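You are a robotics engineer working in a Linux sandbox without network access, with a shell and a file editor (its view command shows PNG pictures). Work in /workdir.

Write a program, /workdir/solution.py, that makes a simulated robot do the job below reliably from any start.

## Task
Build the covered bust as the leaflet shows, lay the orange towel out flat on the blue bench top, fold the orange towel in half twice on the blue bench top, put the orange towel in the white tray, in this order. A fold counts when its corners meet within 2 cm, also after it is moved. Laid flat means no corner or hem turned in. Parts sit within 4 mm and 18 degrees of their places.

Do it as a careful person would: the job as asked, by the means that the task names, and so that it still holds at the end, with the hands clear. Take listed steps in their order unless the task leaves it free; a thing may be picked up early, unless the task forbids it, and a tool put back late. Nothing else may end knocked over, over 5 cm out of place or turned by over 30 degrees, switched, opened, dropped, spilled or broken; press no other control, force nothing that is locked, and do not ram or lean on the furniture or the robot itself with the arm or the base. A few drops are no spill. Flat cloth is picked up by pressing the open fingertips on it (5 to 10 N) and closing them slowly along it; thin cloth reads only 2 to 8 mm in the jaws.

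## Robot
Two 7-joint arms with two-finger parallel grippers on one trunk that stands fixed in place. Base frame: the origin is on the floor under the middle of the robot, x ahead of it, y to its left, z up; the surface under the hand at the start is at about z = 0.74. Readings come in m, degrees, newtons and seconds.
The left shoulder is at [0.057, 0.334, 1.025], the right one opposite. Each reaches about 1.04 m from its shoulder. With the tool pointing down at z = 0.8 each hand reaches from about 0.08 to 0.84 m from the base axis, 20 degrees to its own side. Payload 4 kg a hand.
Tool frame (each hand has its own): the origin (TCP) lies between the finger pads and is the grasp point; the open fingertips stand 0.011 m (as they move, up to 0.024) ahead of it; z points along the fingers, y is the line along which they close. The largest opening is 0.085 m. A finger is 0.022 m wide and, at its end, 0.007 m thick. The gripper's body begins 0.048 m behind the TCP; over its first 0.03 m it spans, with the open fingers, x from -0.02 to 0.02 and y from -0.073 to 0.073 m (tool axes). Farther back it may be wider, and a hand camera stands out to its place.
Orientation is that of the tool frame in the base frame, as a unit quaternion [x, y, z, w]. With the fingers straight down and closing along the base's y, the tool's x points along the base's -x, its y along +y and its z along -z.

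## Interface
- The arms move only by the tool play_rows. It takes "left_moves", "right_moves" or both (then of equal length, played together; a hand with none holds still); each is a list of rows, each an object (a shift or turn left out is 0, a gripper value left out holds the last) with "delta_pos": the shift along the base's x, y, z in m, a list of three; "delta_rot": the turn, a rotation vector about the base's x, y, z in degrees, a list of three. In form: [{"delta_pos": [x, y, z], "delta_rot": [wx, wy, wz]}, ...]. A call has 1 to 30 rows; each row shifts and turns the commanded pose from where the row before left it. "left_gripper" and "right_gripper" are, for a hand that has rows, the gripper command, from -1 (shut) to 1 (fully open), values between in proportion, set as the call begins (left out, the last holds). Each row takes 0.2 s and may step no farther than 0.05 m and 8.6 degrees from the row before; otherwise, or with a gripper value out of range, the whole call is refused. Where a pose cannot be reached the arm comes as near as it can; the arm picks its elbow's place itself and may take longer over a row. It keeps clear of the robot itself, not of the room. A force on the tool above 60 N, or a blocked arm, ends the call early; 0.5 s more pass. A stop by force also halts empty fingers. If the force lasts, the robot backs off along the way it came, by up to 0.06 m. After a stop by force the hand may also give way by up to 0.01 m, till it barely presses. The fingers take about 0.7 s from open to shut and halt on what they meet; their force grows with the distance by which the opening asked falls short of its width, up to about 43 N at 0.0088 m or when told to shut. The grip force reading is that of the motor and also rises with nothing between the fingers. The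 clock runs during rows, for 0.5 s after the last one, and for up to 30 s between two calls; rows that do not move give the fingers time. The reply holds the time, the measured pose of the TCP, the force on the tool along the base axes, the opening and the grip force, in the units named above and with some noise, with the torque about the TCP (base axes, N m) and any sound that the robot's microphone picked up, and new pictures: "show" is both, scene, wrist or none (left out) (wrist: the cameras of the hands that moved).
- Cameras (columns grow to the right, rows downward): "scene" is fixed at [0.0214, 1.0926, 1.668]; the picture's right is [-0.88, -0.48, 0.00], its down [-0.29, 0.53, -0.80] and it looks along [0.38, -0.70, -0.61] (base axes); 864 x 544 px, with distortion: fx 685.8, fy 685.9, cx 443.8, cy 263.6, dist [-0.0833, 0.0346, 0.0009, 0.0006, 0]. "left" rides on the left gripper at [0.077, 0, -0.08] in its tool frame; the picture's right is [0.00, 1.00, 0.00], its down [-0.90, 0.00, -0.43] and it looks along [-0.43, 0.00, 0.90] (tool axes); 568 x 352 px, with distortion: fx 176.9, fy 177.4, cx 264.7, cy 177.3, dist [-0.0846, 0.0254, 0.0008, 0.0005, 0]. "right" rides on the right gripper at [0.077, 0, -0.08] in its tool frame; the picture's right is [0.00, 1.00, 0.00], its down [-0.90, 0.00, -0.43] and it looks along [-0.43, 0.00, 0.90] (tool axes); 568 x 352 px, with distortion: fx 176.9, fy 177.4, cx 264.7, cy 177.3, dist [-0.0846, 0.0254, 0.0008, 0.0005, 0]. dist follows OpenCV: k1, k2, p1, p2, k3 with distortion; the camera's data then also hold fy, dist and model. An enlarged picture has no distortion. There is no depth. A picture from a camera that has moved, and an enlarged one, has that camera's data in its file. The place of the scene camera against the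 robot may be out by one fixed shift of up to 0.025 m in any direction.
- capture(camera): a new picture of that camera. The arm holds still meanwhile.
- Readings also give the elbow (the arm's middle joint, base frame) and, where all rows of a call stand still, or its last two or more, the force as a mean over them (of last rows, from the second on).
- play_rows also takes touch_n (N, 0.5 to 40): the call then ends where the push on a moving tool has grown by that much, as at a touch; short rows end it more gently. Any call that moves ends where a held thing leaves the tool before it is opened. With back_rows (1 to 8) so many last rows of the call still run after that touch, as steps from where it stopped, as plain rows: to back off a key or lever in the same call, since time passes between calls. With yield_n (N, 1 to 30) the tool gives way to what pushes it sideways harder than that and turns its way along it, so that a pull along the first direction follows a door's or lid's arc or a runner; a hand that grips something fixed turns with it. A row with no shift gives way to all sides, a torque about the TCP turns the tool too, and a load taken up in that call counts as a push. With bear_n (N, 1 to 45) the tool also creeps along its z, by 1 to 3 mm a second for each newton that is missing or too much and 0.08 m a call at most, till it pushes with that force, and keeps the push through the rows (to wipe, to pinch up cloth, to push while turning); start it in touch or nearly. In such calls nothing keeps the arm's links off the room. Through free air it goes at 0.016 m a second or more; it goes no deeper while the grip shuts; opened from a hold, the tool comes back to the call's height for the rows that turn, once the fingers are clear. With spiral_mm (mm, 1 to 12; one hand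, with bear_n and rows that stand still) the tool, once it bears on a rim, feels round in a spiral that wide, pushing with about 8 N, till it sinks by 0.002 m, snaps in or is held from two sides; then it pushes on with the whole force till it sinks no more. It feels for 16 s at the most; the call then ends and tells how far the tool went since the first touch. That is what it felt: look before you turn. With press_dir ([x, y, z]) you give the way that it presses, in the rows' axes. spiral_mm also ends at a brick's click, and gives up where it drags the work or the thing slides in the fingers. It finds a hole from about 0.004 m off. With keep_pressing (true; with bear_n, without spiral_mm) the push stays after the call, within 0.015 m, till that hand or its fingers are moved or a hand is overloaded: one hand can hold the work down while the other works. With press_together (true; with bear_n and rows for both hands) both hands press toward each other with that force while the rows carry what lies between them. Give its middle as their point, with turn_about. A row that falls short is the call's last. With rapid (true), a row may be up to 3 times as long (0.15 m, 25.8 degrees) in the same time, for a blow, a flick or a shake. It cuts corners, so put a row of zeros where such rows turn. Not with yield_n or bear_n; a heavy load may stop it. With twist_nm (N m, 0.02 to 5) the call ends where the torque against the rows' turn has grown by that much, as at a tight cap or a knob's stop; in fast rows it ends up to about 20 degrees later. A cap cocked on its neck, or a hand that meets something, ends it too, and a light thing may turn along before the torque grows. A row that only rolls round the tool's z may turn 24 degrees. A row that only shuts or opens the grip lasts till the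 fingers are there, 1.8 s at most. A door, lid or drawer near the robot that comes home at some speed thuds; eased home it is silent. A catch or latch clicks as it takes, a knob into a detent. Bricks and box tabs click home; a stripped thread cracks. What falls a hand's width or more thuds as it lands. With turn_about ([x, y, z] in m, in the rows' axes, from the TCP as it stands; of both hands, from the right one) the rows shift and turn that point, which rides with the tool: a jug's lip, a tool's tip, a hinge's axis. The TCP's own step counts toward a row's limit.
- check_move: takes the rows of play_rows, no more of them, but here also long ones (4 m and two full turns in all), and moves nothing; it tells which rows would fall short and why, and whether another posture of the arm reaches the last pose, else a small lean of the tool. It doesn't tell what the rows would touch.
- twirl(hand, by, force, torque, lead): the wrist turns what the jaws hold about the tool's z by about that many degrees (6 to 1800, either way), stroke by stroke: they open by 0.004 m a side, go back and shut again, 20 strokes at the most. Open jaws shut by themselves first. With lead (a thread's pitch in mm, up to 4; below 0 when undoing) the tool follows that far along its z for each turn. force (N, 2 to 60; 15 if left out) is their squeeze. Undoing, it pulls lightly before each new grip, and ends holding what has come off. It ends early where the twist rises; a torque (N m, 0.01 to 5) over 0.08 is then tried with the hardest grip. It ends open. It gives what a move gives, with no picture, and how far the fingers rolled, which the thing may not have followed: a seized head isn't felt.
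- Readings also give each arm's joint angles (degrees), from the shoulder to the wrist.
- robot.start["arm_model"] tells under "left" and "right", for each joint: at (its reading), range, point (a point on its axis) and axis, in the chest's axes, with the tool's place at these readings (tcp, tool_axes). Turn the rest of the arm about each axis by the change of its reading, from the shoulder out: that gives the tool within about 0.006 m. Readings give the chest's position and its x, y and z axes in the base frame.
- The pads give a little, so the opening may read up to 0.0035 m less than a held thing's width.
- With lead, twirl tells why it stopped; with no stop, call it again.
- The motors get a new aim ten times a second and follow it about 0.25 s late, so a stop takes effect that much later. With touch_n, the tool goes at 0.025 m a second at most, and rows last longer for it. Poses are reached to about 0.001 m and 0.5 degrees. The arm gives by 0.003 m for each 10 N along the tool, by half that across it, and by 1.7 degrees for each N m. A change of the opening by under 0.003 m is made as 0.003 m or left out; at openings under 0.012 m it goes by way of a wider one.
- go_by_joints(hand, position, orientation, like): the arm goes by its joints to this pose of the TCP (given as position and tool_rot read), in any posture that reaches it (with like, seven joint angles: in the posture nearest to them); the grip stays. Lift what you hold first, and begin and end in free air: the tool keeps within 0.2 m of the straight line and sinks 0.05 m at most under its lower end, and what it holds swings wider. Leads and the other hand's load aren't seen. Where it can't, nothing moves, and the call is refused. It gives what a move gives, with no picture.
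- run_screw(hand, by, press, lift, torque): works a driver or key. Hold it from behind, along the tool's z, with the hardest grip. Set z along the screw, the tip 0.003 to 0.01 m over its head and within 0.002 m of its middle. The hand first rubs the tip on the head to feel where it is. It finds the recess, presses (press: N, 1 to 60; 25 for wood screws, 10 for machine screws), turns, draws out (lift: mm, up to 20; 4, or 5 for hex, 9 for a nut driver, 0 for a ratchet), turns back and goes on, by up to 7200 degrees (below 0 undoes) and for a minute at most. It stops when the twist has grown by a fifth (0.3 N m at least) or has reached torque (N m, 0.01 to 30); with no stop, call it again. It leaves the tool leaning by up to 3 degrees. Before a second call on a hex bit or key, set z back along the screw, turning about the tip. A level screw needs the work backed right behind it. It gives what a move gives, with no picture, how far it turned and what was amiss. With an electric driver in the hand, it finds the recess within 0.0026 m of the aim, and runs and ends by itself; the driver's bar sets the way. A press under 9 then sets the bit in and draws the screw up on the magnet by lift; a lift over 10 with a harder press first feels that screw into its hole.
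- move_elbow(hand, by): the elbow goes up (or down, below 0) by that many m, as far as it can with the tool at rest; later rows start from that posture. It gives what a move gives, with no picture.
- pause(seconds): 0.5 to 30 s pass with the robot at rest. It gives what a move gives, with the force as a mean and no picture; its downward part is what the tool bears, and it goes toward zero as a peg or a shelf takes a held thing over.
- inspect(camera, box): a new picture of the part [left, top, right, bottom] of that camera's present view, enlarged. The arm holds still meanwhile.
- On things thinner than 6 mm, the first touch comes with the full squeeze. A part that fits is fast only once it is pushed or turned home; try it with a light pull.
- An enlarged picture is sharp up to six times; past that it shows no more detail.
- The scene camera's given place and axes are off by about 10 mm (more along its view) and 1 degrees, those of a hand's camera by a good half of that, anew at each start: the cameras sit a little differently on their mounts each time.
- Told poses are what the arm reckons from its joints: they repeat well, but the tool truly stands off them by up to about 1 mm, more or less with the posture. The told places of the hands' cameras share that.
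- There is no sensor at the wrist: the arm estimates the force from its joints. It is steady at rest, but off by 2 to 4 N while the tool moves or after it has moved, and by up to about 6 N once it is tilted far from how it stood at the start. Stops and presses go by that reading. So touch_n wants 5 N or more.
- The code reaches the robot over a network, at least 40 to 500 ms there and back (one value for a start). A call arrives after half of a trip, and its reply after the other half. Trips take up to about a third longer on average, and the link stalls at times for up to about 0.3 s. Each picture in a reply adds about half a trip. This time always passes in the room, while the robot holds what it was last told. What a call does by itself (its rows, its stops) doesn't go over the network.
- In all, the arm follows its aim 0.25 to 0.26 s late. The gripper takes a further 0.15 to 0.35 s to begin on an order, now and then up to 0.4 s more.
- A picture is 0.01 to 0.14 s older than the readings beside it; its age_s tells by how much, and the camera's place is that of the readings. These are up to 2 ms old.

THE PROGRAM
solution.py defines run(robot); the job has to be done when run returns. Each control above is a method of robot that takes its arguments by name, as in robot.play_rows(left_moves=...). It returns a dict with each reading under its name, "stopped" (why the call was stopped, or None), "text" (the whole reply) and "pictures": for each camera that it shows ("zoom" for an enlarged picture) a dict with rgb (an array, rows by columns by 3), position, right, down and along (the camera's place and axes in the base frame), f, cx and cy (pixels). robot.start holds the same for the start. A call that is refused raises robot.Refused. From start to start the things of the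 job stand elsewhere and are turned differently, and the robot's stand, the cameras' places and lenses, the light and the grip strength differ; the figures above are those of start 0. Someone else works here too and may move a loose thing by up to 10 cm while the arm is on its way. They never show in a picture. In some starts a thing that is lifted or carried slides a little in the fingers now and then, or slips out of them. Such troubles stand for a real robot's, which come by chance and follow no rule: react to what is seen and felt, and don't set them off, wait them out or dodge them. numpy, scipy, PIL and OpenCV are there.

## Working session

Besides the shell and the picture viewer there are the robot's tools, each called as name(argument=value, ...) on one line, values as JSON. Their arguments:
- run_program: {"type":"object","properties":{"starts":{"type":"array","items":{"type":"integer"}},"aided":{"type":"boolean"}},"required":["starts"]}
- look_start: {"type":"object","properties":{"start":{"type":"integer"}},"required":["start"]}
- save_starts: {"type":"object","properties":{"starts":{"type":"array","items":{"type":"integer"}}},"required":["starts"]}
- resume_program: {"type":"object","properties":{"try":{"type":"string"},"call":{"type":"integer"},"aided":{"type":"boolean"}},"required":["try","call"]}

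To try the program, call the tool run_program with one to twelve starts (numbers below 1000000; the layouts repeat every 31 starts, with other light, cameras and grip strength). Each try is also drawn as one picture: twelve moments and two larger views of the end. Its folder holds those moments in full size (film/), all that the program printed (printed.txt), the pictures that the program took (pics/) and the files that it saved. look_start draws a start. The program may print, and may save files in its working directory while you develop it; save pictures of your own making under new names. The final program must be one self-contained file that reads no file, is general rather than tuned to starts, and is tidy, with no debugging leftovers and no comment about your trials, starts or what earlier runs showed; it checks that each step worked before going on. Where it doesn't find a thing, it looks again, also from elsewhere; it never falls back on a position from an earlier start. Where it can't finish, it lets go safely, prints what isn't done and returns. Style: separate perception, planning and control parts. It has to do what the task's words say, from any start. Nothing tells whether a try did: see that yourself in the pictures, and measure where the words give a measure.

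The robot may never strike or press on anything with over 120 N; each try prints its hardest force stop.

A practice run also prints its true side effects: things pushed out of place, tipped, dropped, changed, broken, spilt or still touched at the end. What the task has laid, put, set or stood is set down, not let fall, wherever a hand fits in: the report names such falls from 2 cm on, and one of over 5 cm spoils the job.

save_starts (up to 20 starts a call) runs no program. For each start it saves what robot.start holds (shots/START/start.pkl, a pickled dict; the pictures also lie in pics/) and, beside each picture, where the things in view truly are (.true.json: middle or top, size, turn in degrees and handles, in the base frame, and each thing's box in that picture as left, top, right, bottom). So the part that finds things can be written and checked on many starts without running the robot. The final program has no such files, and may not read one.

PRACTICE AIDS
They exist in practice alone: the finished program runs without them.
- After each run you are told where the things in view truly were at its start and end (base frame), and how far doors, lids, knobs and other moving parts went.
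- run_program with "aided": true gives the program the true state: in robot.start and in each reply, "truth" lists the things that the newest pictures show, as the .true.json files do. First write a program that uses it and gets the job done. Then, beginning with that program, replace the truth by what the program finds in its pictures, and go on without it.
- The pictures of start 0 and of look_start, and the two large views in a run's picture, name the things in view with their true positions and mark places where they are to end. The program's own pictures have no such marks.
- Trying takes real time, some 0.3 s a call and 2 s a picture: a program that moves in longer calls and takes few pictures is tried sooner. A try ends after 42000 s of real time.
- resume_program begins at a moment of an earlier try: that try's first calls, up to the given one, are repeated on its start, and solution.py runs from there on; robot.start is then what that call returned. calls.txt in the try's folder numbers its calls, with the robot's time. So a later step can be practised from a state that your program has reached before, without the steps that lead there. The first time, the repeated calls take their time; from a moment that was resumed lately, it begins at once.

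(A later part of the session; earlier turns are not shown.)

```bash
cd /workdir && cat src/00_head.py src/30_cloth.py src/40_plan.py
```

```text
"""Build the covered dog bust, spread and fold the orange towel, and put it in the white tray.

The file has four parts:
  perception  turns the hand cameras' pictures into places and shapes,
  planning    chooses grasps and paths from those,
  control     moves the arms and reads them,
  job         runs the steps in their order and checks each of them.
Lengths are in metres and angles in degrees, in the robot's base frame.
"""
from collections import namedtuple
from functools import cached_property
from itertools import combinations, islice, product

import cv2
import numpy as np
from scipy.ndimage import maximum_filter1d
from scipy.optimize import least_squares
from scipy.spatial import ConvexHull, cKDTree
from scipy.spatial.transform import Rotation

BENCH_Z = 0.74
SIDE = {"left": 1, "right": -1}
UP = np.array([0.0, 0.0, 1.0])


class Trouble(Exception):
    """A step that cannot be finished."""


def wrap(angle, period=360.0):
    return (angle + period / 2) % period - period / 2


def heading(vector):
    return float(np.degrees(np.arctan2(vector[1], vector[0])))


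def direction(angle):
    return np.array([np.cos(np.radians(angle)), np.sin(np.radians(angle))])


def turned(points, angle):
    """Points (x, y or x, y, z) turned about the vertical."""
    points = np.array(points, float)
    c, s = direction(angle)
    points[..., :2] = points[..., :2] @ np.array([[c, s], [-s, c]])
    return points


def unit(vector):
    return vector / max(np.linalg.norm(vector), 1e-9)


def at_height(xy, height):
    """The point that lies so high over the bench."""
    return np.array([xy[0], xy[1], BENCH_Z + height])


def tool_rotation(attitude):
    """Attitude is (yaw, lean to x, lean to y); all zero has the fingers down, closing along y."""
    yaw, lean_x, lean_y = attitude
    return (Rotation.from_rotvec([lean_y, -lean_x, 0], degrees=True)
            * Rotation.from_euler("z", yaw, degrees=True) * Rotation.from_quat([0, 1, 0, 0]))


def tool_attitude(rotation, near_yaw):
    x, y, z = rotation.apply(UP)
    lean = np.degrees(np.arctan2(np.hypot(x, y), -z)) * unit(np.array([x, y]))
    yaw = heading((Rotation.from_rotvec([-lean[1], lean[0], 0], degrees=True) * rotation).apply([-1, 0, 0]))
    return np.array([near_yaw + wrap(yaw - near_yaw), *lean])

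# ======================================================================================
# Perception: the towel
# ======================================================================================

TOWEL_WIDTH, TOWEL_LENGTH = 0.274, 0.375  # the stripes run beside the short hems
STRIPES = np.repeat(np.float32([0, 1, 0, 1, 0]), [12, 18, 13, 18, 12])  # their lightness, each half millimetre across
STRIPES_INSET = 0.0415  # from the hem to the middle of the pair
# hems: the directions of the two edges that leave the tip; striped: which of them has the stripes beside it;
# score: how much it looks like one of the towel's own corners rather than the end of a fold
Corner = namedtuple("Corner", "tip hems striped score")
Box = namedtuple("Box", "corners axes sides")  # corners: near left, near right, far right, far left


class Cloth:
    """The towel's outline and stripes, as a view from above shows them."""

    def __init__(self, view, near, height=0.002):
        self.view, self.height = view, height
        self.grid = grid = Grid(near[:2] - 0.35, near[:2] + 0.35, 0.001)
        orange, stripes = (grid.draw(view, view.shows(material, 1), height) for material in ("cloth", "stripe"))
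        body = cv2.morphologyEx(orange, cv2.MORPH_OPEN, grid.disc(0.008))
        orange &= cv2.dilate(cv2.morphologyEx(body, cv2.MORPH_CLOSE, grid.disc(0.045)), grid.disc(0.01))
        banded = orange | stripes & cv2.morphologyEx(orange, cv2.MORPH_CLOSE, grid.disc(0.09))
        patches = contours_of(cv2.medianBlur(cv2.morphologyEx(banded, cv2.MORPH_CLOSE, disc(5)), 3))
        patch = max(patches, key=cv2.contourArea, default=np.zeros((1, 1, 2), np.int32))
        self.mask = cv2.fillPoly(np.zeros_like(orange), [patch], 1)
        self.stripes = self.mask & stripes
        self.outline = grid.outline(patch)
        self.area = self.mask.sum() * grid.cell ** 2
        self.middle = grid.spots(self.mask).mean(axis=0)
        in_sight = cv2.erode(grid.draw(view, np.ones(view.rgb.shape[:2], np.uint8), height), disc(9), borderValue=0)
        self.whole = bool(grid.sample(in_sight, self.outline).all())

    def edge(self, index, way, start, end):
        """The outline's points between those distances from one of its points, going that way round."""
        points = self.outline[(index + way * np.arange(int(2 * end / self.grid.cell))) % len(self.outline)]
        far = np.maximum.accumulate(np.linalg.norm(points - points[0], axis=1))
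        return points[(far >= min(start, far[-1])) & (far <= end)]

    @cached_property
    def corners(self):
        """The points of the outline, the likest to one of the towel's own corners first."""
        ahead, behind = (np.roll(self.outline, steps, axis=0) for steps in (-18, 18))
        bulge = np.linalg.norm((ahead + behind) / 2 - self.outline, axis=1) * self.grid.sample(self.mask, (ahead + behind) / 2)
        peaks = np.nonzero((bulge > 0.007) & (bulge == maximum_filter1d(bulge, 31, mode="wrap")))[0]
        peaks = peaks[np.diff(peaks, prepend=-9) > 8]
        return sorted(map(self.corner_at, peaks), key=lambda corner: -corner.score)

    def corner_at(self, index):
        tip = self.outline[index]
        edges = [self.edge(index, way, 0.004, 0.026) for way in (1, -1)]
        hems = np.array([unit(edge[len(edge) // 2:].mean(axis=0) - edge[:len(edge) // 2 + 1].mean(axis=0)) for edge in edges])
        bend = np.degrees(np.arccos(np.clip(hems[0] @ hems[1], -1, 1)))
        blunt = 0.0
        if 30 < bend < 150:
            reach = np.linalg.solve(np.c_[hems[0], -hems[1]], edges[1].mean(axis=0) - edges[0].mean(axis=0))[0]
            blunt = np.linalg.norm(edges[0].mean(axis=0) + reach * hems[0] - tip)

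        def striped(along, inside):
            spots = np.array(list(product(np.linspace(*along, 12), np.linspace(*inside, 12))))
            return [self.grid.sample(self.stripes, tip + spots @ order).mean() for order in (hems, hems[::-1])]

        crossing = striped((0.022, 0.05), (0.004, 0.022))
        score = (np.exp(-((bend - 90) / 35) ** 2 - (blunt / 0.008) ** 2) * min(max(crossing) / 0.35 + 0.05, 1)
                 * (1 - min(crossing)) ** 2 * (1 - striped((0.002, 0.018), (0.002, 0.018))[0]) ** 4)
        return Corner(tip, hems, int(np.argmin(crossing)), float(score))

    def hem_from(self, corner, hem):
        """The outline from the corner on for as long as it runs smoothly, and so still is that hem."""
        index = np.linalg.norm(self.outline - corner.tip, axis=1).argmin()
        points = self.edge(index, 1 - 2 * hem, 0, TOWEL_WIDTH)[::6]
        ways = np.array([heading(b - a) for a, b in zip(points, points[3:])]) - heading(corner.hems[hem])
        kinks = (np.abs(wrap(ways[3:] - ways[:-3])) > 28) | (np.abs(wrap(ways[3:])) > 45)
        return points[:np.argmax(np.r_[kinks, True]) + 4]

    @cached_property
    def box(self):
        """The least rectangle round the outline, with its axes (about along x and y) and its sides along them."""
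        middle, _, angle = cv2.minAreaRect(self.outline.astype(np.float32))
        axes = turned(np.eye(2), wrap(angle, 90))
        sides = np.ptp(self.outline @ axes.T, axis=0)
        return Box(middle + np.array([[-1, 1], [-1, -1], [1, -1], [1, 1]]) * sides / 2 @ axes, axes, sides)

    def shortfall(self, side):
        """How far the outline stays inside that side of its box (near, right, far, left), along the side."""
        return cKDTree(self.outline).query(np.linspace(*self.box.corners[[side, (side + 1) % 4]], 25))[0]

    @cached_property
    def corner_gaps(self):
        """How far the outline stays from each corner of its quadrilateral."""
        return cKDTree(self.outline).query(self.quadrilateral[0])[0]

    @cached_property
    def tips(self):
        """The points of the outline that are nearest to the corners of its box."""
        return self.outline[cKDTree(self.outline).query(self.box.corners)[1]]

    def nearest_x(self, y):
        """How near to the robot the outline comes at that y."""
        return self.outline[np.abs(self.outline[:, 1] - y) < 0.008, 0].min(initial=1.0)

    def nearest_inside(self, spot, inset):
        """The point nearest to the spot that lies so far inside the outline."""
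        spots = self.grid.spots(cv2.distanceTransform(self.mask, cv2.DIST_L2, 5) * self.grid.cell >= inset)
        return spots[np.linalg.norm(spots - spot, axis=1).argmin()]

    @cached_property
    def quadrilateral(self):
        """The four corners in which the outline's straightened sides meet, and how far the outline is off them."""
        corners = self.box.corners
        for _ in range(3):
            gaps = np.array([distance_to_segment(self.outline, a, b) for a, b in zip(corners, np.roll(corners, -1, axis=0))])
            sides = [self.outline[gaps.argmin(axis=0) == side].astype(np.float32) for side in range(4)]
            if min(map(len, sides)) < 20:
                return corners, np.inf
            lines = [cv2.fitLine(side, cv2.DIST_L1, 0, 1e-4, 1e-4).reshape(2, 2) for side in sides]
            corners = np.array([a[1] + a[0] * np.linalg.lstsq(np.c_[a[0], -b[0]], b[1] - a[1], rcond=None)[0][0]
                                for a, b in zip(lines[-1:] + lines[:-1], lines)])
        return corners, max(gaps.min(axis=0).max(), cKDTree(self.outline).query(corners)[0].max())

    def lies_flat(self):
        """Whether the outline is the whole towel's rectangle, with its long side across the bench."""
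        corners, off = self.quadrilateral
        sides = np.linalg.norm(corners - np.roll(corners, 1, axis=0), axis=1)
        return self.whole and off < 0.008 and np.abs(sides - [TOWEL_WIDTH, TOWEL_LENGTH] * 2).max() < 0.008

    def lies_open(self):
        """Whether the towel lies across the bench with no more than a hem or a corner turned in."""
        return self.area > 0.84 * TOWEL_WIDTH * TOWEL_LENGTH and np.abs(self.box.sides - [TOWEL_WIDTH, TOWEL_LENGTH]).max() < 0.05

    def axis_near(self, way):
        return max(np.r_[self.box.axes, -self.box.axes], key=lambda axis: axis @ way)

    def overhang(self, end, side):
        """How far the lower layers stand out from the top layer's corner, toward that striped end and that open side.

        The top layer's stripes run to its corner; where they step aside, they are those of a lower layer.
        """
        axes = np.array([self.axis_near(end), self.axis_near(side)])
        outline = (self.outline - self.middle) @ axes.T
        along, across = outline[:, 0].max() + np.arange(-0.1, 0, 0.0005), np.arange(0, 0.1, 0.001)
        green = self.view.sample(self.middle + np.dstack(np.meshgrid(along, across)) @ axes, self.height)[..., 1]
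        match = cv2.matchTemplate(green, STRIPES[None], cv2.TM_CCOEFF)
        course, strength = along[match.argmax(axis=1) + len(STRIPES) // 2], match.max(axis=1)
        steps = np.abs(course[4:] - course[:-4]) > 0.0022
        last = np.argmax(np.r_[steps | (strength[2:-2] < 0.5 * strength[0]), True]) + 2
        corner = np.array([course[max(last - 5, 0)] + STRIPES_INSET, across[last]])
        return outline[(outline > corner - 0.07).all(axis=1)].max(axis=0, initial=0) - corner

    def span(self, way, aside):
        """How far the outline reaches along that way, on the line that runs so far to the left of its middle."""
        along, across = ((self.outline - self.middle) @ np.c_[way, turned(way, 90)]).T
        along = along[np.abs(across - aside) < 0.018]
        return np.ptp(along) if len(along) else 0.0

    def lies_halved(self):
        """Whether the towel lies across the bench, doubled toward the robot, with the upper corners on the lower ones."""
        ahead, left = self.box.axes
        return (self.whole and abs(self.span(left, 0.04) - TOWEL_LENGTH - 0.003) < 0.011
                and all(abs(self.span(ahead, aside) - TOWEL_WIDTH / 2) < 0.01 for aside in (-0.13, 0, 0.06))
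                and all(self.overhang(end, -ahead).max() < 0.008 for end in (left, -left)))

    def lies_quartered(self, crease_side):
        """Whether the doubled towel is folded once more, with its four corners together."""
        ahead = self.axis_near(crease_side)
        left = turned(ahead, 90)
        return (self.whole and all(abs(self.span(ahead, aside) - TOWEL_LENGTH / 2) < 0.009 for aside in (-0.04, 0.04))
                and all(abs(self.span(left, aside) - TOWEL_WIDTH / 2) < slack for aside, slack in ((0.065, 0.011), (-0.06, 0.018)))
                and self.overhang(-ahead, left).max() < 0.0105)

    def still_at(self, view, spot):
        """Whether a later view shows the towel round that spot as this one did."""
        spots = spot + np.array(list(product(np.linspace(-0.035, 0.035, 15), repeat=2)))
        orange, bare = (self.grid.sample(self.grid.draw(view, mask, 0.004), spots)
                        for mask in (view.shows("cloth"), view.shows("bench") & (view.tone[..., 2] > -0.6)))
        changed = np.where(self.grid.sample(self.mask, spots), bare, orange)
        return changed.mean() < 0.2


def distance_to_segment(points, start, end):
    shares = np.clip((points - start) @ (end - start) / max((end - start) @ (end - start), 1e-12), 0, 1)
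    return np.linalg.norm(points - start - shares[:, None] * (end - start), axis=1)


# ======================================================================================
# Planning: reach, clearance, viewpoints and routes
# ======================================================================================
# A waypoint is (position, attitude). Obstacles are upright columns, rows of [x, y, radius, top].

SHOULDER = {"left": np.array([0.058, 0.334, 1.025]), "right": np.array([0.058, -0.334, 1.025])}
UPPER_ARM, FOREARM, WRIST_TO_TOOL = 0.421, 0.314, 0.3095
FINGERTIP = 0.022
MAST = np.array([-0.08, 0.0])  # it stands on the trunk, between the arms


def unwound(hand, position, attitude):
    """The same attitude, with its yaw taken from the one turn that the wrist can roll through."""
    middle = heading(position - SHOULDER[hand]) + SIDE[hand] * 170
    return np.r_[middle + wrap(attitude[0] - middle), attitude[1:]]


def shoulder_to_wrist(hand, position, attitude):
    return position - tool_rotation(attitude).apply(UP) * WRIST_TO_TOOL - SHOULDER[hand]


def reachable(hand, position, attitude):
    """Whether the waypoint suits the arm's length and the wrist's bend and roll, with the elbow up."""
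    along, wrist = tool_rotation(attitude).apply(UP), shoulder_to_wrist(hand, position, attitude)
    span, outward = np.linalg.norm(wrist), unit(wrist)
    if not 0.27 < span < 0.728:
        return False
    ahead = (span ** 2 + FOREARM ** 2 - UPPER_ARM ** 2) / (2 * span * FOREARM)
    forearm = ahead * outward - np.sqrt(1 - ahead ** 2) * unit(UP - outward[2] * outward)
    roll = SIDE[hand] * (attitude[0] - heading(position - SHOULDER[hand]))
    return forearm @ along > -0.36 and 15 < roll < 310


def leaned_to_reach(hand, position, attitude):
    """The waypoint, with the fingers leaned away from the shoulder as far as the arm's length asks."""
    outward = np.r_[0, unit((position - SHOULDER[hand])[:2])]
    leans = [attitude + lean * outward for lean in range(0, 60, 3)]
    return position, next((lean for lean in leans if reachable(hand, position, lean)), attitude)


def hand_balls(opening):
    """The hand, as balls [x, y, z, radius] in the tool frame."""
    half = opening / 2
    side = np.array([[0, half + 0.002, 0.008, 0.012], [0, half + 0.005, -0.015, 0.012],
                     [0, half + 0.018, -0.035, 0.018], *([x, 0.052 + 0.1 * opening, -0.061, 0.018] for x in (-0.009, 0.009)),
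                     [0.082, 0.008, -0.09, 0.026], [0.055, 0.02, -0.165, 0.03]])
    trunk = [[0, 0, -0.085, 0.04], [0, 0, -0.13, 0.045], [0, 0, -0.18, 0.048], [0, 0, -0.24, 0.05], [0, 0, -0.31, 0.055]]
    return np.vstack([side, side * [1, -1, 1, 1], trunk])


def columns_of(thing, pose, level=0.0):
    """Columns that enclose a thing."""
    balls = thing.solid.balls
    centres = placed(balls[:, :3], pose, level)
    if thing is HEAD:
        return np.c_[centres[:, :2], balls[:, 3], centres[:, 2] + balls[:, 3]]
    if thing is NECK:
        return np.c_[placed([[-0.002, 0, 0], [0.014, 0, 0]], pose)[:, :2], [0.02, 0.019], BENCH_Z + level + np.array([0.048, 0.064])]
    body = [*pose[:2], np.linalg.norm(balls[:, :2], axis=1).max() + 0.002, centres[:, 2].max()]
    return np.array([body, [*pose[:2], 0.014 if thing is COVER else 0.004, body[3] + 0.022]])


def clearance(waypoint, balls, columns):
    """The least gap between the obstacles and these balls of the tool frame."""
    centres = waypoint[0] + tool_rotation(waypoint[1]).apply(balls[:, :3])
    beside = np.linalg.norm(centres[:, None, :2] - columns[:, :2], axis=2) - columns[:, 2]
    above = centres[:, None, 2] - columns[:, 3]
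    return (np.hypot(np.maximum(beside, 0), np.maximum(above, 0)) - balls[:, 3:]).min(initial=1.0)


def route(hand, start, goal, balls, columns):
    """Waypoints up, across and down to the goal, at the least height that clears the obstacles."""
    shares = np.linspace(0, 1, 2 + int(np.linalg.norm((goal[0] - start[0])[:2]) / 0.02 + abs(goal[1] - start[1])[0] / 15))
    needed = min(0.015, *(clearance(end, balls, columns) - 0.002 for end in (start, goal)))
    for height in np.arange(max(start[0][2], goal[0][2]), 1.15, 0.015):
        path = [leaned_to_reach(hand, np.r_[(start[0] + share * (goal[0] - start[0]))[:2], height],
                                start[1] + share * (goal[1] - start[1])) for share in shares]
        if min(clearance(waypoint, balls, columns) for waypoint in path) >= needed:
            break
    return [path[0], path[len(path) // 2], path[-1], goal]


def between(start, end):
    return list(zip(np.linspace(start[0], end[0], 8), np.linspace(start[1], end[1], 8)))


def viewpoint(target, attitude, distance, lean=0.0):
    """The waypoint from which the hand's camera sees the target at that distance, so far off the tool's axis."""
    sight = np.array([-np.sin(np.radians(lean)), 0, np.cos(np.radians(lean))])
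    attitude = np.r_[attitude, 0.0, 0.0][:3]
    return target - tool_rotation(attitude).apply(CAMERA_PLACE + sight * distance), attitude


def best_viewpoint(hand, target, offset, near_yaw, columns):
    """A waypoint that puts the camera about at that offset from the target, with a clear sight of it."""
    options = []
    for yaw in SIDE[hand] * np.arange(30, 300, 15):
        for lean, back in product(range(0, 50, 10), (0, 0.04, 0.08, 0.14, 0.2)):
            outward = unit((target - SHOULDER[hand])[:2])
            attitude = np.r_[yaw, lean * outward]
            camera = target + offset - np.r_[back * outward, 0]
            x, y, z = tool_rotation(attitude).inv().apply(target - camera)
            askew = max(abs(np.degrees(np.arctan2(-x, z)) - 10) - 12, 0) + max(abs(np.degrees(np.arctan2(y, z))) - 15, 0)
            options.append((abs(yaw - near_yaw) / 10 + lean / 5 + 2 * askew + 400 * back,
                            camera - tool_rotation(attitude).apply(CAMERA_PLACE), attitude))
    for _, position, attitude in sorted(options, key=lambda option: option[0]):
        if reachable(hand, position, attitude) and clearance((position, attitude), hand_balls(0.085), columns) > 0.015:
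            return position, attitude
    return None


# ======================================================================================
# Planning: grasps of the bust's parts and the cover
# ======================================================================================

STAND_PEG = -0.0218
# point: of the tool, in the thing's frame; seat: where the thing's origin ends, along the stand's nose and up;
# peg: the height of the peg or step that it goes over
Hold = namedtuple("Hold", "point width opening turns seat peg")
HOLDS = {
    PLINTH: Hold([0, 0, 0.026], 0.046, 0.066, range(0, 360, 90), (STAND_PEG, 0.020), 0.014),
    NECK: Hold([0.0062, 0, 0.034], 0.0372, 0.058, (0, 180), (STAND_PEG, 0.042), 0.020),
    HEAD: Hold([0.005, 0, 0.030], 0.040, 0.060, (0, 180), (STAND_PEG + 0.0137, 0.090), 0.016),
    COVER: Hold([0, 0, 0.174], 0.027, 0.060, range(0, 360, 15), (0, 0.014), 0.006),
}


def seat_pose(thing, stand):
    along, level = HOLDS[thing].seat
    return np.r_[stand[:2] + along * direction(stand[2]), stand[2]], level


def hand_on(hand, thing, grasp, pose, level=0.0):
    """The waypoint of a hand that has that grasp (an attitude in the thing's frame) of a thing at that pose."""
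    position = placed(HOLDS[thing].point, pose, level)
    return position, unwound(hand, position, np.r_[grasp[0] + pose[2], turned(grasp[1:], pose[2])])


def choose_grasp(hand, thing, pose, goal, level, rise, columns):
    """The grasp with which the hand is best clear and within reach where it takes the thing and where it sets it.

    Returns the grasp, the goal with the yaw that suits it, and the gap that is left.
    """
    balls, best = hand_balls(HOLDS[thing].opening), (-np.inf, None, None, -1.0)
    goal_yaws = {360: [0], 90: [0, 90, 180, 270], 0: range(0, 360, 30)}[thing.period]
    for turn, pitch, roll in product(HOLDS[thing].turns, (0, 12, -12, 24, -24), (0, 6, -6) if thing.period else (0,)):
        grasp = np.r_[turn, turned([pitch, roll], turn)]
        taking = hand_on(hand, thing, grasp, pose)
        if not reachable(hand, taking[0] + 0.03 * UP, taking[1]):
            continue
        gap_taking = clearance(taking, balls, columns)
        for extra in goal_yaws:
            setting = hand_on(hand, thing, grasp, goal + [0, 0, extra], level)
            if reachable(hand, setting[0] + rise * UP, setting[1]):
                gap = min(gap_taking, clearance(setting, balls, columns))
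                score = 1000 * min(gap, 0.02) - abs(pitch) / 6 - abs(roll) - abs(setting[1][0] - taking[1][0]) / 100
                if score > best[0]:
                    best = score, grasp, goal + [0, 0, extra], gap
    return best[1:]


def probe_offsets():
    """Offsets (along and across the fingers' width) at which to feel for a peg, the likeliest first."""
    offsets = 0.0022 * np.array([(i + j / 2, 0.866 * j) for i in range(-5, 6) for j in range(-3, 4)])
    odds = np.linalg.norm(offsets / [0.007, 0.005], axis=1)
    return offsets[np.argsort(odds)][:np.sum(odds < 1)]


def free_spots(plan, columns):
    """Spots in front of the left arm with room round them, the roomiest first."""
    spots = np.array(list(product(np.arange(0.4, 0.68, 0.03), np.arange(0.0, 0.62, 0.03))))
    gaps = (np.linalg.norm(spots[:, None] - columns[:, :2], axis=2) - columns[:, 2]).min(axis=1, initial=1.0)
    return spots[np.argsort(-np.minimum(gaps, plan.room(spots) + 0.03))]


def grasps_of_fallen(points):
    """Firm grasps (waypoint, width, flaw) with level jaws of a thing with these points on its surface."""
    middle, grasps = points.mean(axis=0), []
    pads = np.array(list(product(np.arange(-0.04, 0.041, 0.005), np.arange(-0.05, 0.03, 0.005))))
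    for yaw, pitch in product(range(0, 180, 10), range(-60, 61, 12)):
        attitude = np.r_[yaw, pitch * direction(yaw)]
        tool = tool_rotation(attitude)
        local = tool.inv().apply(points - middle)
        beside, ahead = (local[:, ::2] - pads[:, None]).transpose(2, 0, 1)
        outside = np.maximum(np.abs(beside) - 0.011, ahead - FINGERTIP)
        for pad, edge, depth in zip(pads, outside, ahead):
            firm, loose = local[edge < -0.002], local[edge < 0.003]
            if len(firm) < 12 or depth.min() < -0.04:
                continue
            touches = [np.average(firm, axis=0, weights=np.exp(side * firm[:, 1] / 0.0007)) for side in (1, -1)]
            width = np.ptp(firm[:, 1])
            slope, skew = np.ptp(loose[:, 1]) - width, np.linalg.norm((touches[0] - touches[1])[::2])
            if 0.006 < width < 0.064 and slope < 0.004 and skew < 0.002 + 0.2 * width:
                centre = np.mean(touches, axis=0)
                position = middle + tool.apply([pad[0], centre[1], pad[1]])
                flaw = 2 * slope + skew + 0.15 * np.linalg.norm(centre)
                grasps += [((position, attitude + [turn, 0, 0]), width, flaw) for turn in (0, 180)]
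    return sorted(grasps, key=lambda grasp: grasp[2])


def over_bench(waypoint, opening):
    """Whether fingertips, knuckles and camera stay above the bench."""
    tips = [[x, side * (opening / 2 + 0.007), FINGERTIP + 0.002, 0.001] for x in (-0.011, 0.011) for side in (1, -1)]
    balls = np.vstack([tips, hand_balls(opening) + [0, 0, 0, 0.002]])
    balls = balls[(balls[:, 2] > FINGERTIP) | (balls[:, 2] < -0.02)]
    return (waypoint[0][2] + tool_rotation(waypoint[1]).apply(balls[:, :3])[:, 2] - balls[:, 3]).min() > BENCH_Z


def righting_moves(hand, thing, rotation, shift, spot, columns):
    """Moves (taking, setting, width) that stand a fallen part up on the spot, or else lay it there the handy way round."""
    def handy(waypoint, opening):
        return (over_bench(waypoint, opening) and reachable(hand, waypoint[0] + 0.06 * UP, waypoint[1])
                and np.linalg.norm(waypoint[1][1:]) < 65 and clearance(waypoint, hand_balls(opening), columns) > 0.004)

    surface = thing.solid.surface()
    grasps = [((position, unwound(hand, position, attitude)), width)
              for (position, attitude), width, _ in grasps_of_fallen(rotation.apply(surface) + shift)]
    grasps = [(taking, width) for taking, width in grasps if handy(taking, width + 0.018)]
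    turn = heading(SHOULDER[hand][:2] - spot) - heading(rotation.apply(UP))
    upright = [(Rotation.from_euler("z", yaw, degrees=True), BENCH_Z) for yaw in range(0, 360, 30)]
    lying = [(Rotation.from_euler("z", turn, degrees=True) * rotation, BENCH_Z - rotation.apply(surface)[:, 2].min())]
    for goals in (upright, lying):
        for taking, width in grasps:
            settings = []
            for goal, height in goals:
                change = goal * rotation.inv()
                position = change.apply(taking[0] - shift) + np.r_[spot, height]
                attitude = unwound(hand, position, tool_attitude(change * tool_rotation(taking[1]), 0))
                if np.linalg.norm(attitude[1:]) > 65:
                    break
                if handy((position, attitude), width + 0.018):
                    settings.append((position, attitude))
            if settings:
                yield taking, min(settings, key=lambda end: np.linalg.norm((end[1] - taking[1]) * [0.3, 1, 1])), width
```

```bash
cd /workdir && cat src/50_control.py src/55_work.py src/80_run.py src/25_bench.py
```

```text
# ======================================================================================
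# Control
# ======================================================================================

FULL_OPENING = 0.085
HOME = {hand: (np.array([0.38, side * 0.33, 1.09]), np.array([side * 90.0, 0, 0])) for hand, side in SIDE.items()}
DOWN = [0, 0, -1]
EASY_POSTURE = [0, 10, 0, 95, 0, 75, 75]


def gripper_command(opening):
    return float(np.clip(2 * opening / FULL_OPENING - 1, -1, 1))


class Arms:
    """Moves the two hands along waypoints (position, attitude) and keeps their latest readings."""

    def __init__(self, robot):
        self.robot = robot
        self.reading = robot.start
        self.lens = {hand: robot.start["pictures"][hand] for hand in SIDE}
        self.mount = {hand: np.zeros(6) for hand in SIDE}
        self.bench_tone = {hand: np.zeros(3) for hand in SIDE}
        self.yaw = {hand: heading(self.position(hand) - SHOULDER[hand])
                    + side * (165 - self.reading[hand + "_joint angles"][6]) for hand, side in SIDE.items()}

    def position(self, hand):
        return np.array(self.reading[hand + "_position"])

    def rotation(self, hand):
        return Rotation.from_quat(self.reading[hand + "_tool_rot"])

    def attitude(self, hand):
        return tool_attitude(self.rotation(hand), self.yaw[hand])

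    def waypoint(self, hand):
        return self.position(hand), self.attitude(hand)

    def width(self, hand):
        return self.reading[hand + "_width"]

    def force(self, hand):
        return np.array(self.reading[hand + "_force"])

    def _rows(self, paths, step, turn):
        """Rows that take the hands through their waypoints together, and where they end."""
        now = {hand: self.waypoint(hand) for hand in paths}
        rows = {hand: [] for hand in paths}
        for waypoints in zip(*paths.values()):
            goal = {hand: (now[hand][0] if position is None else np.array(position, float),
                           now[hand][1] if attitude is None else np.r_[attitude, 0.0, 0.0][:3])
                    for hand, (position, attitude) in zip(paths, waypoints)}
            count = max(1, *(int(np.ceil(max(np.linalg.norm(goal[hand][0] - now[hand][0]) / step,
                                             np.linalg.norm(goal[hand][1] - now[hand][1]) / turn)))
                             for hand in paths))
            for hand in paths:
                attitudes = np.linspace(now[hand][1], goal[hand][1], count + 1)
                for before, after in zip(attitudes, attitudes[1:]):
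                    change = tool_rotation(after) * tool_rotation(before).inv()
                    rows[hand].append({"delta_pos": ((goal[hand][0] - now[hand][0]) / count).tolist(),
                                       "delta_rot": change.as_rotvec(degrees=True).tolist()})
            now = goal
        return rows, now

    def follow(self, paths, step=0.045, turn=8.0, opening=None, rest=0, **options):
        """Play paths {hand: waypoints}; None in a waypoint keeps that part. True if all got to their ends."""
        rows, ends = self._rows(paths, step, turn)
        for hand in paths:
            rows[hand] += [{"delta_pos": [0, 0, 0]}] * rest
            if opening is not None:
                options[hand + "_gripper"] = gripper_command(opening)
        chunk = 20 if any(abs(ends[hand][1][0] - self.yaw[hand]) > 150 for hand in paths) else 30
        for first in range(0, len(rows[hand]), chunk):
            moves = {hand + "_moves": rows[hand][first:first + chunk] for hand in paths}
            self.reading = self.robot.play_rows(**moves, **options)
            for hand in paths:
                self.yaw[hand] = self.attitude(hand)[0]
            if self.reading["stopped"]:
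                return False
            if "out of reach" in self.reading["text"]:
                break
        return all(np.linalg.norm(self.position(hand) - position) < 0.012
                   and np.linalg.norm(self.attitude(hand) - attitude) < 5 for hand, (position, attitude) in ends.items())

    def go(self, hand, position=None, attitude=None, **options):
        return self.follow({hand: [(position, attitude)]}, **options)

    def shift(self, hand, by, **options):
        return self.go(hand, self.position(hand) + by, **options)

    def grip(self, hands, opening, rest=1, **options):
        """Set the opening with the hands at rest."""
        for hand in hands:
            options[hand + "_moves"] = [{"delta_pos": [0, 0, 0]}] * rest
            options[hand + "_gripper"] = gripper_command(opening)
        self.reading = self.robot.play_rows(**options)

    def pinch(self, pinches):
        """Press the open fingertips down and gather the cloth for the pinches {hand: pinch}, which are of one kind."""
        (_, _, opening, press), steps = next(iter(pinches.values())), 4
        self.grip(pinches, opening, rest=5, bear_n=press, press_dir=DOWN)
        for step in range(1, steps + 1):
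            orders = {hand + "_gripper": gripper_command(opening * (1 - step / steps)) for hand in pinches}
            for hand, pinch in pinches.items():
                orders[hand + "_moves"] = [{"delta_pos": [*(pinch.inward * opening / 2 / steps).tolist(), 0]}, {"delta_pos": [0, 0, 0]}]
            self.reading = self.robot.play_rows(**orders, bear_n=press, press_dir=DOWN)

    def unpinch(self, hands, opening):
        """Open the fingers with a light press, which spreads again what they had gathered."""
        for share in np.linspace(0, 1, 4):
            self.grip(hands, share * opening, rest=2 + (share == 0), bear_n=4, press_dir=DOWN)
        self.follow({hand: [raised(self.waypoint(hand), 0.07)] for hand in hands}, step=0.015)

    def drag(self, legs, opening):
        """Press the fingertips lightly on the cloth, slide it through the legs {hand: [(shift, turn)]}, and rise."""
        self.grip(legs, opening, rest=4, bear_n=5, press_dir=DOWN)
        for leg in zip(*legs.values()):
            rows = int(np.clip(max(max(abs(turn) / 4, np.linalg.norm(shift) / 0.01) for shift, turn in leg), 10, 30))
            orders = {hand + "_moves": [{"delta_pos": [*(shift / rows).tolist(), 0], "delta_rot": [0, 0, turn / rows]}] * rows
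                      for hand, (shift, turn) in zip(legs, leg)}
            self.reading = self.robot.play_rows(**orders, bear_n=5, press_dir=DOWN)
        self.follow({hand: [raised(self.waypoint(hand), 0.05)] for hand in legs}, step=0.02)

    def hold_down(self, hand):
        """Press the shut fingers down until the hand is next moved."""
        self.grip([hand], 0, rest=4, bear_n=8, press_dir=DOWN, keep_pressing=True)

    def tension(self):
        """Twice the pull of what the hands hold between them."""
        return (self.force("right") - self.force("left")) @ unit(self.position("left") - self.position("right"))

    def can_follow(self, paths):
        rows, _ = self._rows(paths, 0.2, 40)
        try:
            text = self.robot.check_move(**{hand + "_moves": rows[hand] for hand in paths})["text"]
        except self.robot.Refused:
            return False
        return "short" not in text

    def set_down(self):
        """Lower whatever the hands hold until it bears on something, and open them."""
        hands = [hand for hand in SIDE if self.width(hand) > 0.0008 and self.reading[hand + "_finger_force"] > 10]
        if hands:
            self.follow({hand: [(at_height(self.position(hand), 0.03), None)] for hand in hands}, step=0.005, touch_n=7)
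            self.grip(hands, FULL_OPENING, rest=4)

    def make_way(self, paths):
        """Take the hand that has no path up and aside, well away from the other one's."""
        for hand in SIDE.keys() - paths.keys():
            side, (home, attitude) = SIDE[hand], HOME[hand]
            beyond = max(0, *(side * (position - home)[1] + 0.22 for path in paths.values() for position, _ in path))
            self.follow({hand: [raised(self.waypoint(hand), 0.06 * (self.position(hand)[2] < home[2] - 0.05)),
                                (home + min(beyond, 0.22) * np.array([-0.5, side, 0]), attitude)]})

    def go_home(self):
        """Raise both hands and draw them in, and undo any awkward posture of the arms."""
        self.follow({hand: [(np.r_[self.position(hand)[:2], max(self.position(hand)[2], 1.0)], None),
                            (HOME[hand][0], [self.yaw[hand]])] for hand in SIDE})
        for hand, (position, attitude) in HOME.items():
            try:
                self.reading = self.robot.go_by_joints(hand=hand, position=position.tolist(), like=EASY_POSTURE,
                                                       orientation=tool_rotation(attitude).as_quat().tolist())
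                self.yaw[hand] = attitude[0]
            except self.robot.Refused:
                self.go(hand, position, attitude)

    def look(self, hand, target, radius):
        """An enlarged view of the hand's camera that takes in that radius round the target."""
        lens, rotation = self.lens[hand], self.rotation(hand)
        local = (rotation.inv().apply(target - self.position(hand)) - CAMERA_PLACE) @ CAMERA_AXES
        flat = local[:2] / local[2]
        flat *= 1 + lens["dist"][0] * (flat @ flat) + lens["dist"][1] * (flat @ flat) ** 2
        size = np.array(lens["rgb"].shape[1::-1])
        half = np.clip(radius * lens["f"] / local[2], size[1] / 12, size[1] / 2)
        middle = np.clip(flat * lens["f"] + [lens["cx"], lens["cy"]], half, size - half)
        return self._enlarge(hand, np.r_[middle - half, middle + half])

    def look_around(self, hand):
        """Four overlapping views that take in what the hand's camera sees clear of the fingers."""
        return [self._enlarge(hand, np.array([left, top, left + 216, top + 134]))
                for top in (0, 100) for left in (70, 244)]

    def _enlarge(self, hand, box):
        reply = self.robot.inspect(camera=hand, box=np.round(box).astype(int).tolist())
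        return View(reply["pictures"]["zoom"], self.mount[hand], self.bench_tone[hand])


# ======================================================================================
# Job: knowing the bench and getting about it
# ======================================================================================

# yaw, lean forward, lean outward, and the spots that the left and the right camera look at
SURVEY = [(30, 0, 0, (0.58, 0.12), (0.58, -0.33)), (95, 12, 0, (0.60, 0.30), (0.60, -0.22)),
          (170, 20, 0, (0.60, 0.45), (0.60, -0.08)), (240, 10, 0, (0.58, 0.30), (0.58, -0.22)),
          (180, 15, 0, (0.58, 0.10), (0.58, -0.38)), (100, 12, 10, (0.62, 0.48), (0.58, -0.12))]


class Workplace:
    """What is known of the things on the bench, and the hands' ways round them."""

    def __init__(self, arms):
        self.arms = arms
        self.plan = None
        self.poses = dict.fromkeys((STAND, *PARTS, COVER))
        self.built = []

    def survey(self, stations=SURVEY):
        """Look the bench over with both hands. The first look also calibrates their cameras."""
        arms, pictures = self.arms, {hand: [] for hand in SIDE}
        arms.go_home()
        for yaw, forward, outward, *spots in stations:
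            arms.follow({hand: [viewpoint(at_height(spot, 0), [side * yaw, forward, side * outward], 0.38, 12)]
                         for (hand, side), spot in zip(SIDE.items(), spots)}, rest=1)
            for hand in SIDE:
                pictures[hand].append([view.picture for view in arms.look_around(hand)])
        arms.follow({hand: [HOME[hand]] for hand in SIDE})
        if self.plan is None:
            for hand in SIDE:
                arms.mount[hand] = fit_mount(pictures[hand])
                arms.bench_tone[hand] = find_bench_tone(sum(pictures[hand], []))
        views = [View(picture, arms.mount[hand], arms.bench_tone[hand])
                 for hand in SIDE for picture in sum(pictures[hand], [])]
        self.plan = BenchPlan(views)
        for thing, old in self.poses.items():
            if thing is STAND and old is not None:
                found = find(views, thing)
                old[:2] = old[:2] if found is None else found[:2]
            elif thing not in self.built:
                self.poses[thing] = find(views, thing)
                debug('surveyed', thing, self.poses[thing])

    def obstacles(self, *but):
        columns = [self.plan.columns()]
        for thing, pose in self.poses.items():
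            if thing in self.built and thing not in but:
                columns.append(columns_of(thing, *seat_pose(thing, self.poses[STAND])))
            elif thing not in but and pose is not None:
                columns.append(columns_of(thing, pose))
        return np.vstack(columns)

    def travel(self, hand, goal, held=None, load=np.zeros((0, 4)), **options):
        """Go to the waypoint over whatever stands in between, feeling the way down where room is scarce.

        The load is balls in the tool frame.
        """
        balls = np.vstack([hand_balls(max(self.arms.width(hand), options.get("opening", 0))), load])
        columns = self.obstacles(held)
        path = route(hand, self.arms.waypoint(hand), goal, balls, columns)
        if len(load) or min(clearance(waypoint, balls, columns) for waypoint in between(*path[-2:])) > 0.02:
            return self.arms.follow({hand: path}, rest=1, **options)
        if not self.arms.follow({hand: path[:-1]}, **options):
            return False
        if not self.arms.go(hand, *goal, rest=1, touch_n=12):
            debug(f'travel short {goal} {self.arms.waypoint(hand)} {self.arms.reading[hand + "_joint angles"]}')
            self.arms.go(hand, *path[-2], step=0.02)
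            return False
        return True

    def view_of(self, hand, spot, radius, height=0.3, aside=(0, 0)):
        """A view of the spot from that height and that far aside, or from as near there as the hand gets."""
        target = at_height(spot, 0.02)
        for extra in (0, 0.05, 0.1):
            goal = best_viewpoint(hand, target, np.r_[aside, height + extra], self.arms.yaw[hand], self.obstacles())
            if goal is not None:
                self.travel(hand, goal, opening=FULL_OPENING)
                break
        return self.arms.look(hand, target, radius)


# ======================================================================================
# Job: the whole of it
# ======================================================================================


def run(robot):
    arms = Arms(robot)
    place = Workplace(arms)
    bust = Bust(place)
    to_do = ["build the covered bust", "lay the towel flat, fold it twice and put it in the tray"]
    try:
        place.survey()
        bust.build()
        to_do.pop(0)
        arms.go_home()
        Towel(place).fold_and_stow()
        to_do.pop(0)
        arms.go_home()
        if not bust.covered():
            to_do.append("keep the bust covered")
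            raise Trouble("the cover no longer shows on the stand")
        print("The covered bust is built, and the folded towel lies in the tray.")
    except (Trouble, robot.Refused) as trouble:
        print(f"Not done: {'; '.join(to_do)} ({trouble}).")
        arms.set_down()
    arms.go_home()
# ======================================================================================
# Perception: the plan of the bench
# ======================================================================================

TRAY_HALF = np.array([0.133, 0.108])  # of its floor


class Grid:
    """A raster over the bench; rows run along x and columns along y."""

    def __init__(self, low, high, cell):
        self.low, self.cell = np.array(low, float), cell
        self.shape = tuple(np.round((np.array(high) - self.low) / cell).astype(int))

    def spots(self, mask):
        return self.low + np.argwhere(mask) * self.cell

    def outline(self, contour):
        return self.low + contour.reshape(-1, 2)[:, ::-1] * self.cell

    def sample(self, image, spots):
        cells = np.clip(np.round((np.asarray(spots) - self.low) / self.cell).astype(int), 0, np.array(self.shape) - 1)
        return image[cells[..., 0], cells[..., 1]]

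    def disc(self, width):
        return disc(int(width / self.cell) | 1)

    def draw(self, view, image, height=0.0):
        """What the view's image shows on the level so high over the bench."""
        basis = np.c_[[0, self.cell, 0], [self.cell, 0, 0], at_height(self.low, height) - view.origin]
        matrix = np.array([[view.f, 0, view.middle[0]], [0, view.f, view.middle[1]], [0, 0, 1]]) @ view.axes.T @ basis
        drawn = cv2.warpPerspective(image, matrix, self.shape[::-1], flags=cv2.WARP_INVERSE_MAP | cv2.INTER_NEAREST)
        rows, columns = np.ogrid[:self.shape[0], :self.shape[1]]
        drawn[matrix[2, 0] * columns + matrix[2, 1] * rows + matrix[2, 2] < 0.02] = 0
        return drawn

    def share(self, views, material, height=0.0):
        """For each cell, the share of the views that take it in and show that material there."""
        seen = sum(self.draw(view, np.ones(view.rgb.shape[:2], np.uint8), height) for view in views)
        return sum(self.draw(view, view.shows(material), height) for view in views) / np.maximum(seen, 1)


class BenchPlan:
    """Where the bench top, the tray, the leaflet and the towel are."""

    def __init__(self, views):
        self.views = views
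        self.grid = grid = Grid((0.15, -0.95), (1.25, 0.95), 0.005)
        bare = cv2.morphologyEx((grid.share(views, "clear") > 0.15).astype(np.uint8), cv2.MORPH_OPEN, disc(5))
        if not bare.any():
            raise Trouble("the bench top was not found")
        self.top = cv2.fillPoly(np.zeros_like(bare), [cv2.convexHull(max(contours_of(bare), key=cv2.contourArea))], 1)
        self.towel = self.top & (grid.share(views, "orange", 0.01) > 0.5)
        self.tray, self.in_tray = None, np.zeros_like(bare)
        self.find_tray(views)
        covered = self.top & (1 - bare) & (grid.share(views, "white", 0.015) > 0.3)
        covered = cv2.morphologyEx(covered, cv2.MORPH_CLOSE, grid.disc(0.02))
        self.leaflet = np.zeros_like(bare)
        for contour in contours_of(cv2.morphologyEx(covered & (1 - self.in_tray), cv2.MORPH_OPEN, grid.disc(0.015))):
            if cv2.contourArea(contour) * grid.cell ** 2 > 0.008:
                cv2.fillPoly(self.leaflet, [contour], 1)

    def find_tray(self, views, height=0.015):
        """Take the tray's pose, with x along its long side, from these views. False if they do not show it."""
        grid = self.grid
        pale = grid.share(views, "white", height) + grid.share(views, "stone", height) > 0.6
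        solid = cv2.morphologyEx(self.top & pale & (grid.share(views, "clear") < 0.15), cv2.MORPH_CLOSE, grid.disc(0.01))
        solid = cv2.morphologyEx(cv2.drawContours(solid, contours_of(solid), -1, 1, cv2.FILLED), cv2.MORPH_OPEN, grid.disc(0.08))
        for contour in contours_of(solid):
            middle, sides, angle = cv2.minAreaRect(grid.outline(contour).astype(np.float32))
            if np.abs(np.sort(sides) - [0.23, 0.28]).max() < 0.04 and cv2.contourArea(contour) * grid.cell ** 2 > 0.05:
                self.tray = np.r_[middle, wrap(angle + 90 * (sides[0] < sides[1]), 180)]
                self.in_tray = cv2.dilate(cv2.fillPoly(np.zeros_like(solid), [contour], 1), grid.disc(0.03))
                return True
        return False

    def columns(self):
        """The leaflet and the tray's rim as obstacles. The leaflet leans back from its foot."""
        rim = [self.grid.outline(contour[::4]) for contour in contours_of(self.leaflet)]
        columns = [[*spot, 0.012, BENCH_Z + 0.27] for spots in rim for spot in spots]
        if self.tray is not None:
            corners = placed(np.array([[1, 1, 0], [-1, 1, 0], [-1, -1, 0], [1, -1, 0]]) * np.r_[TRAY_HALF + 0.004, 0], self.tray)
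            spots = np.linspace(corners, np.roll(corners, 1, axis=0), 20, endpoint=False).reshape(-1, 3)
            columns += [[*spot[:2], 0.005, BENCH_Z + 0.03] for spot in spots]
        return np.reshape(columns, (-1, 4))

    def tray_holds(self, spots):
        return self.tray is not None and bool((np.abs(turned(spots - self.tray[:2], -self.tray[2])) < TRAY_HALF + 0.006).all())

    def room(self, spots):
        """How far the spots are from the bench's edge and from the towel."""
        free = self.top & (1 - self.towel)
        return self.grid.sample(cv2.distanceTransform(free, cv2.DIST_L2, 5), spots) * self.grid.cell

    def patches(self, material):
        """The middles of the small patches of that material on the bench."""
        mask = cv2.erode(self.top, disc(5)) & (self.grid.share(self.views, material, 0.015) > 0.5)
        mask &= 1 - (self.in_tray | cv2.dilate(self.leaflet, disc(3)))
        return [self.grid.outline(contour).mean(axis=0) for contour in contours_of(cv2.morphologyEx(mask, cv2.MORPH_OPEN, disc(3)))
                if 0.0003 < cv2.contourArea(contour) * self.grid.cell ** 2 < 0.005]

    def rough_front(self):
        spots = self.grid.spots(self.top)
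        return spots[np.abs(spots[:, 1]) < 0.1, 0].min()

    def front_edge(self, view):
        """The x of the bench's front edge, from a view down on it. The paint ends a little inside the worn edge."""
        xs = self.rough_front() + np.arange(-0.02, 0.015, 0.0005)
        colours = np.log(view.sample(np.dstack(np.meshgrid(xs, view.origin[1] + np.linspace(-0.2, 0.2, 80)))) + 3)
        blueness = colours[..., 2] - colours[..., 0]
        blueness = np.median(blueness[np.argsort(blueness.min(axis=1))[30:]], axis=0)
        return xs[2 + np.argmax(blueness[4:] - blueness[:-4])] - 0.003
```

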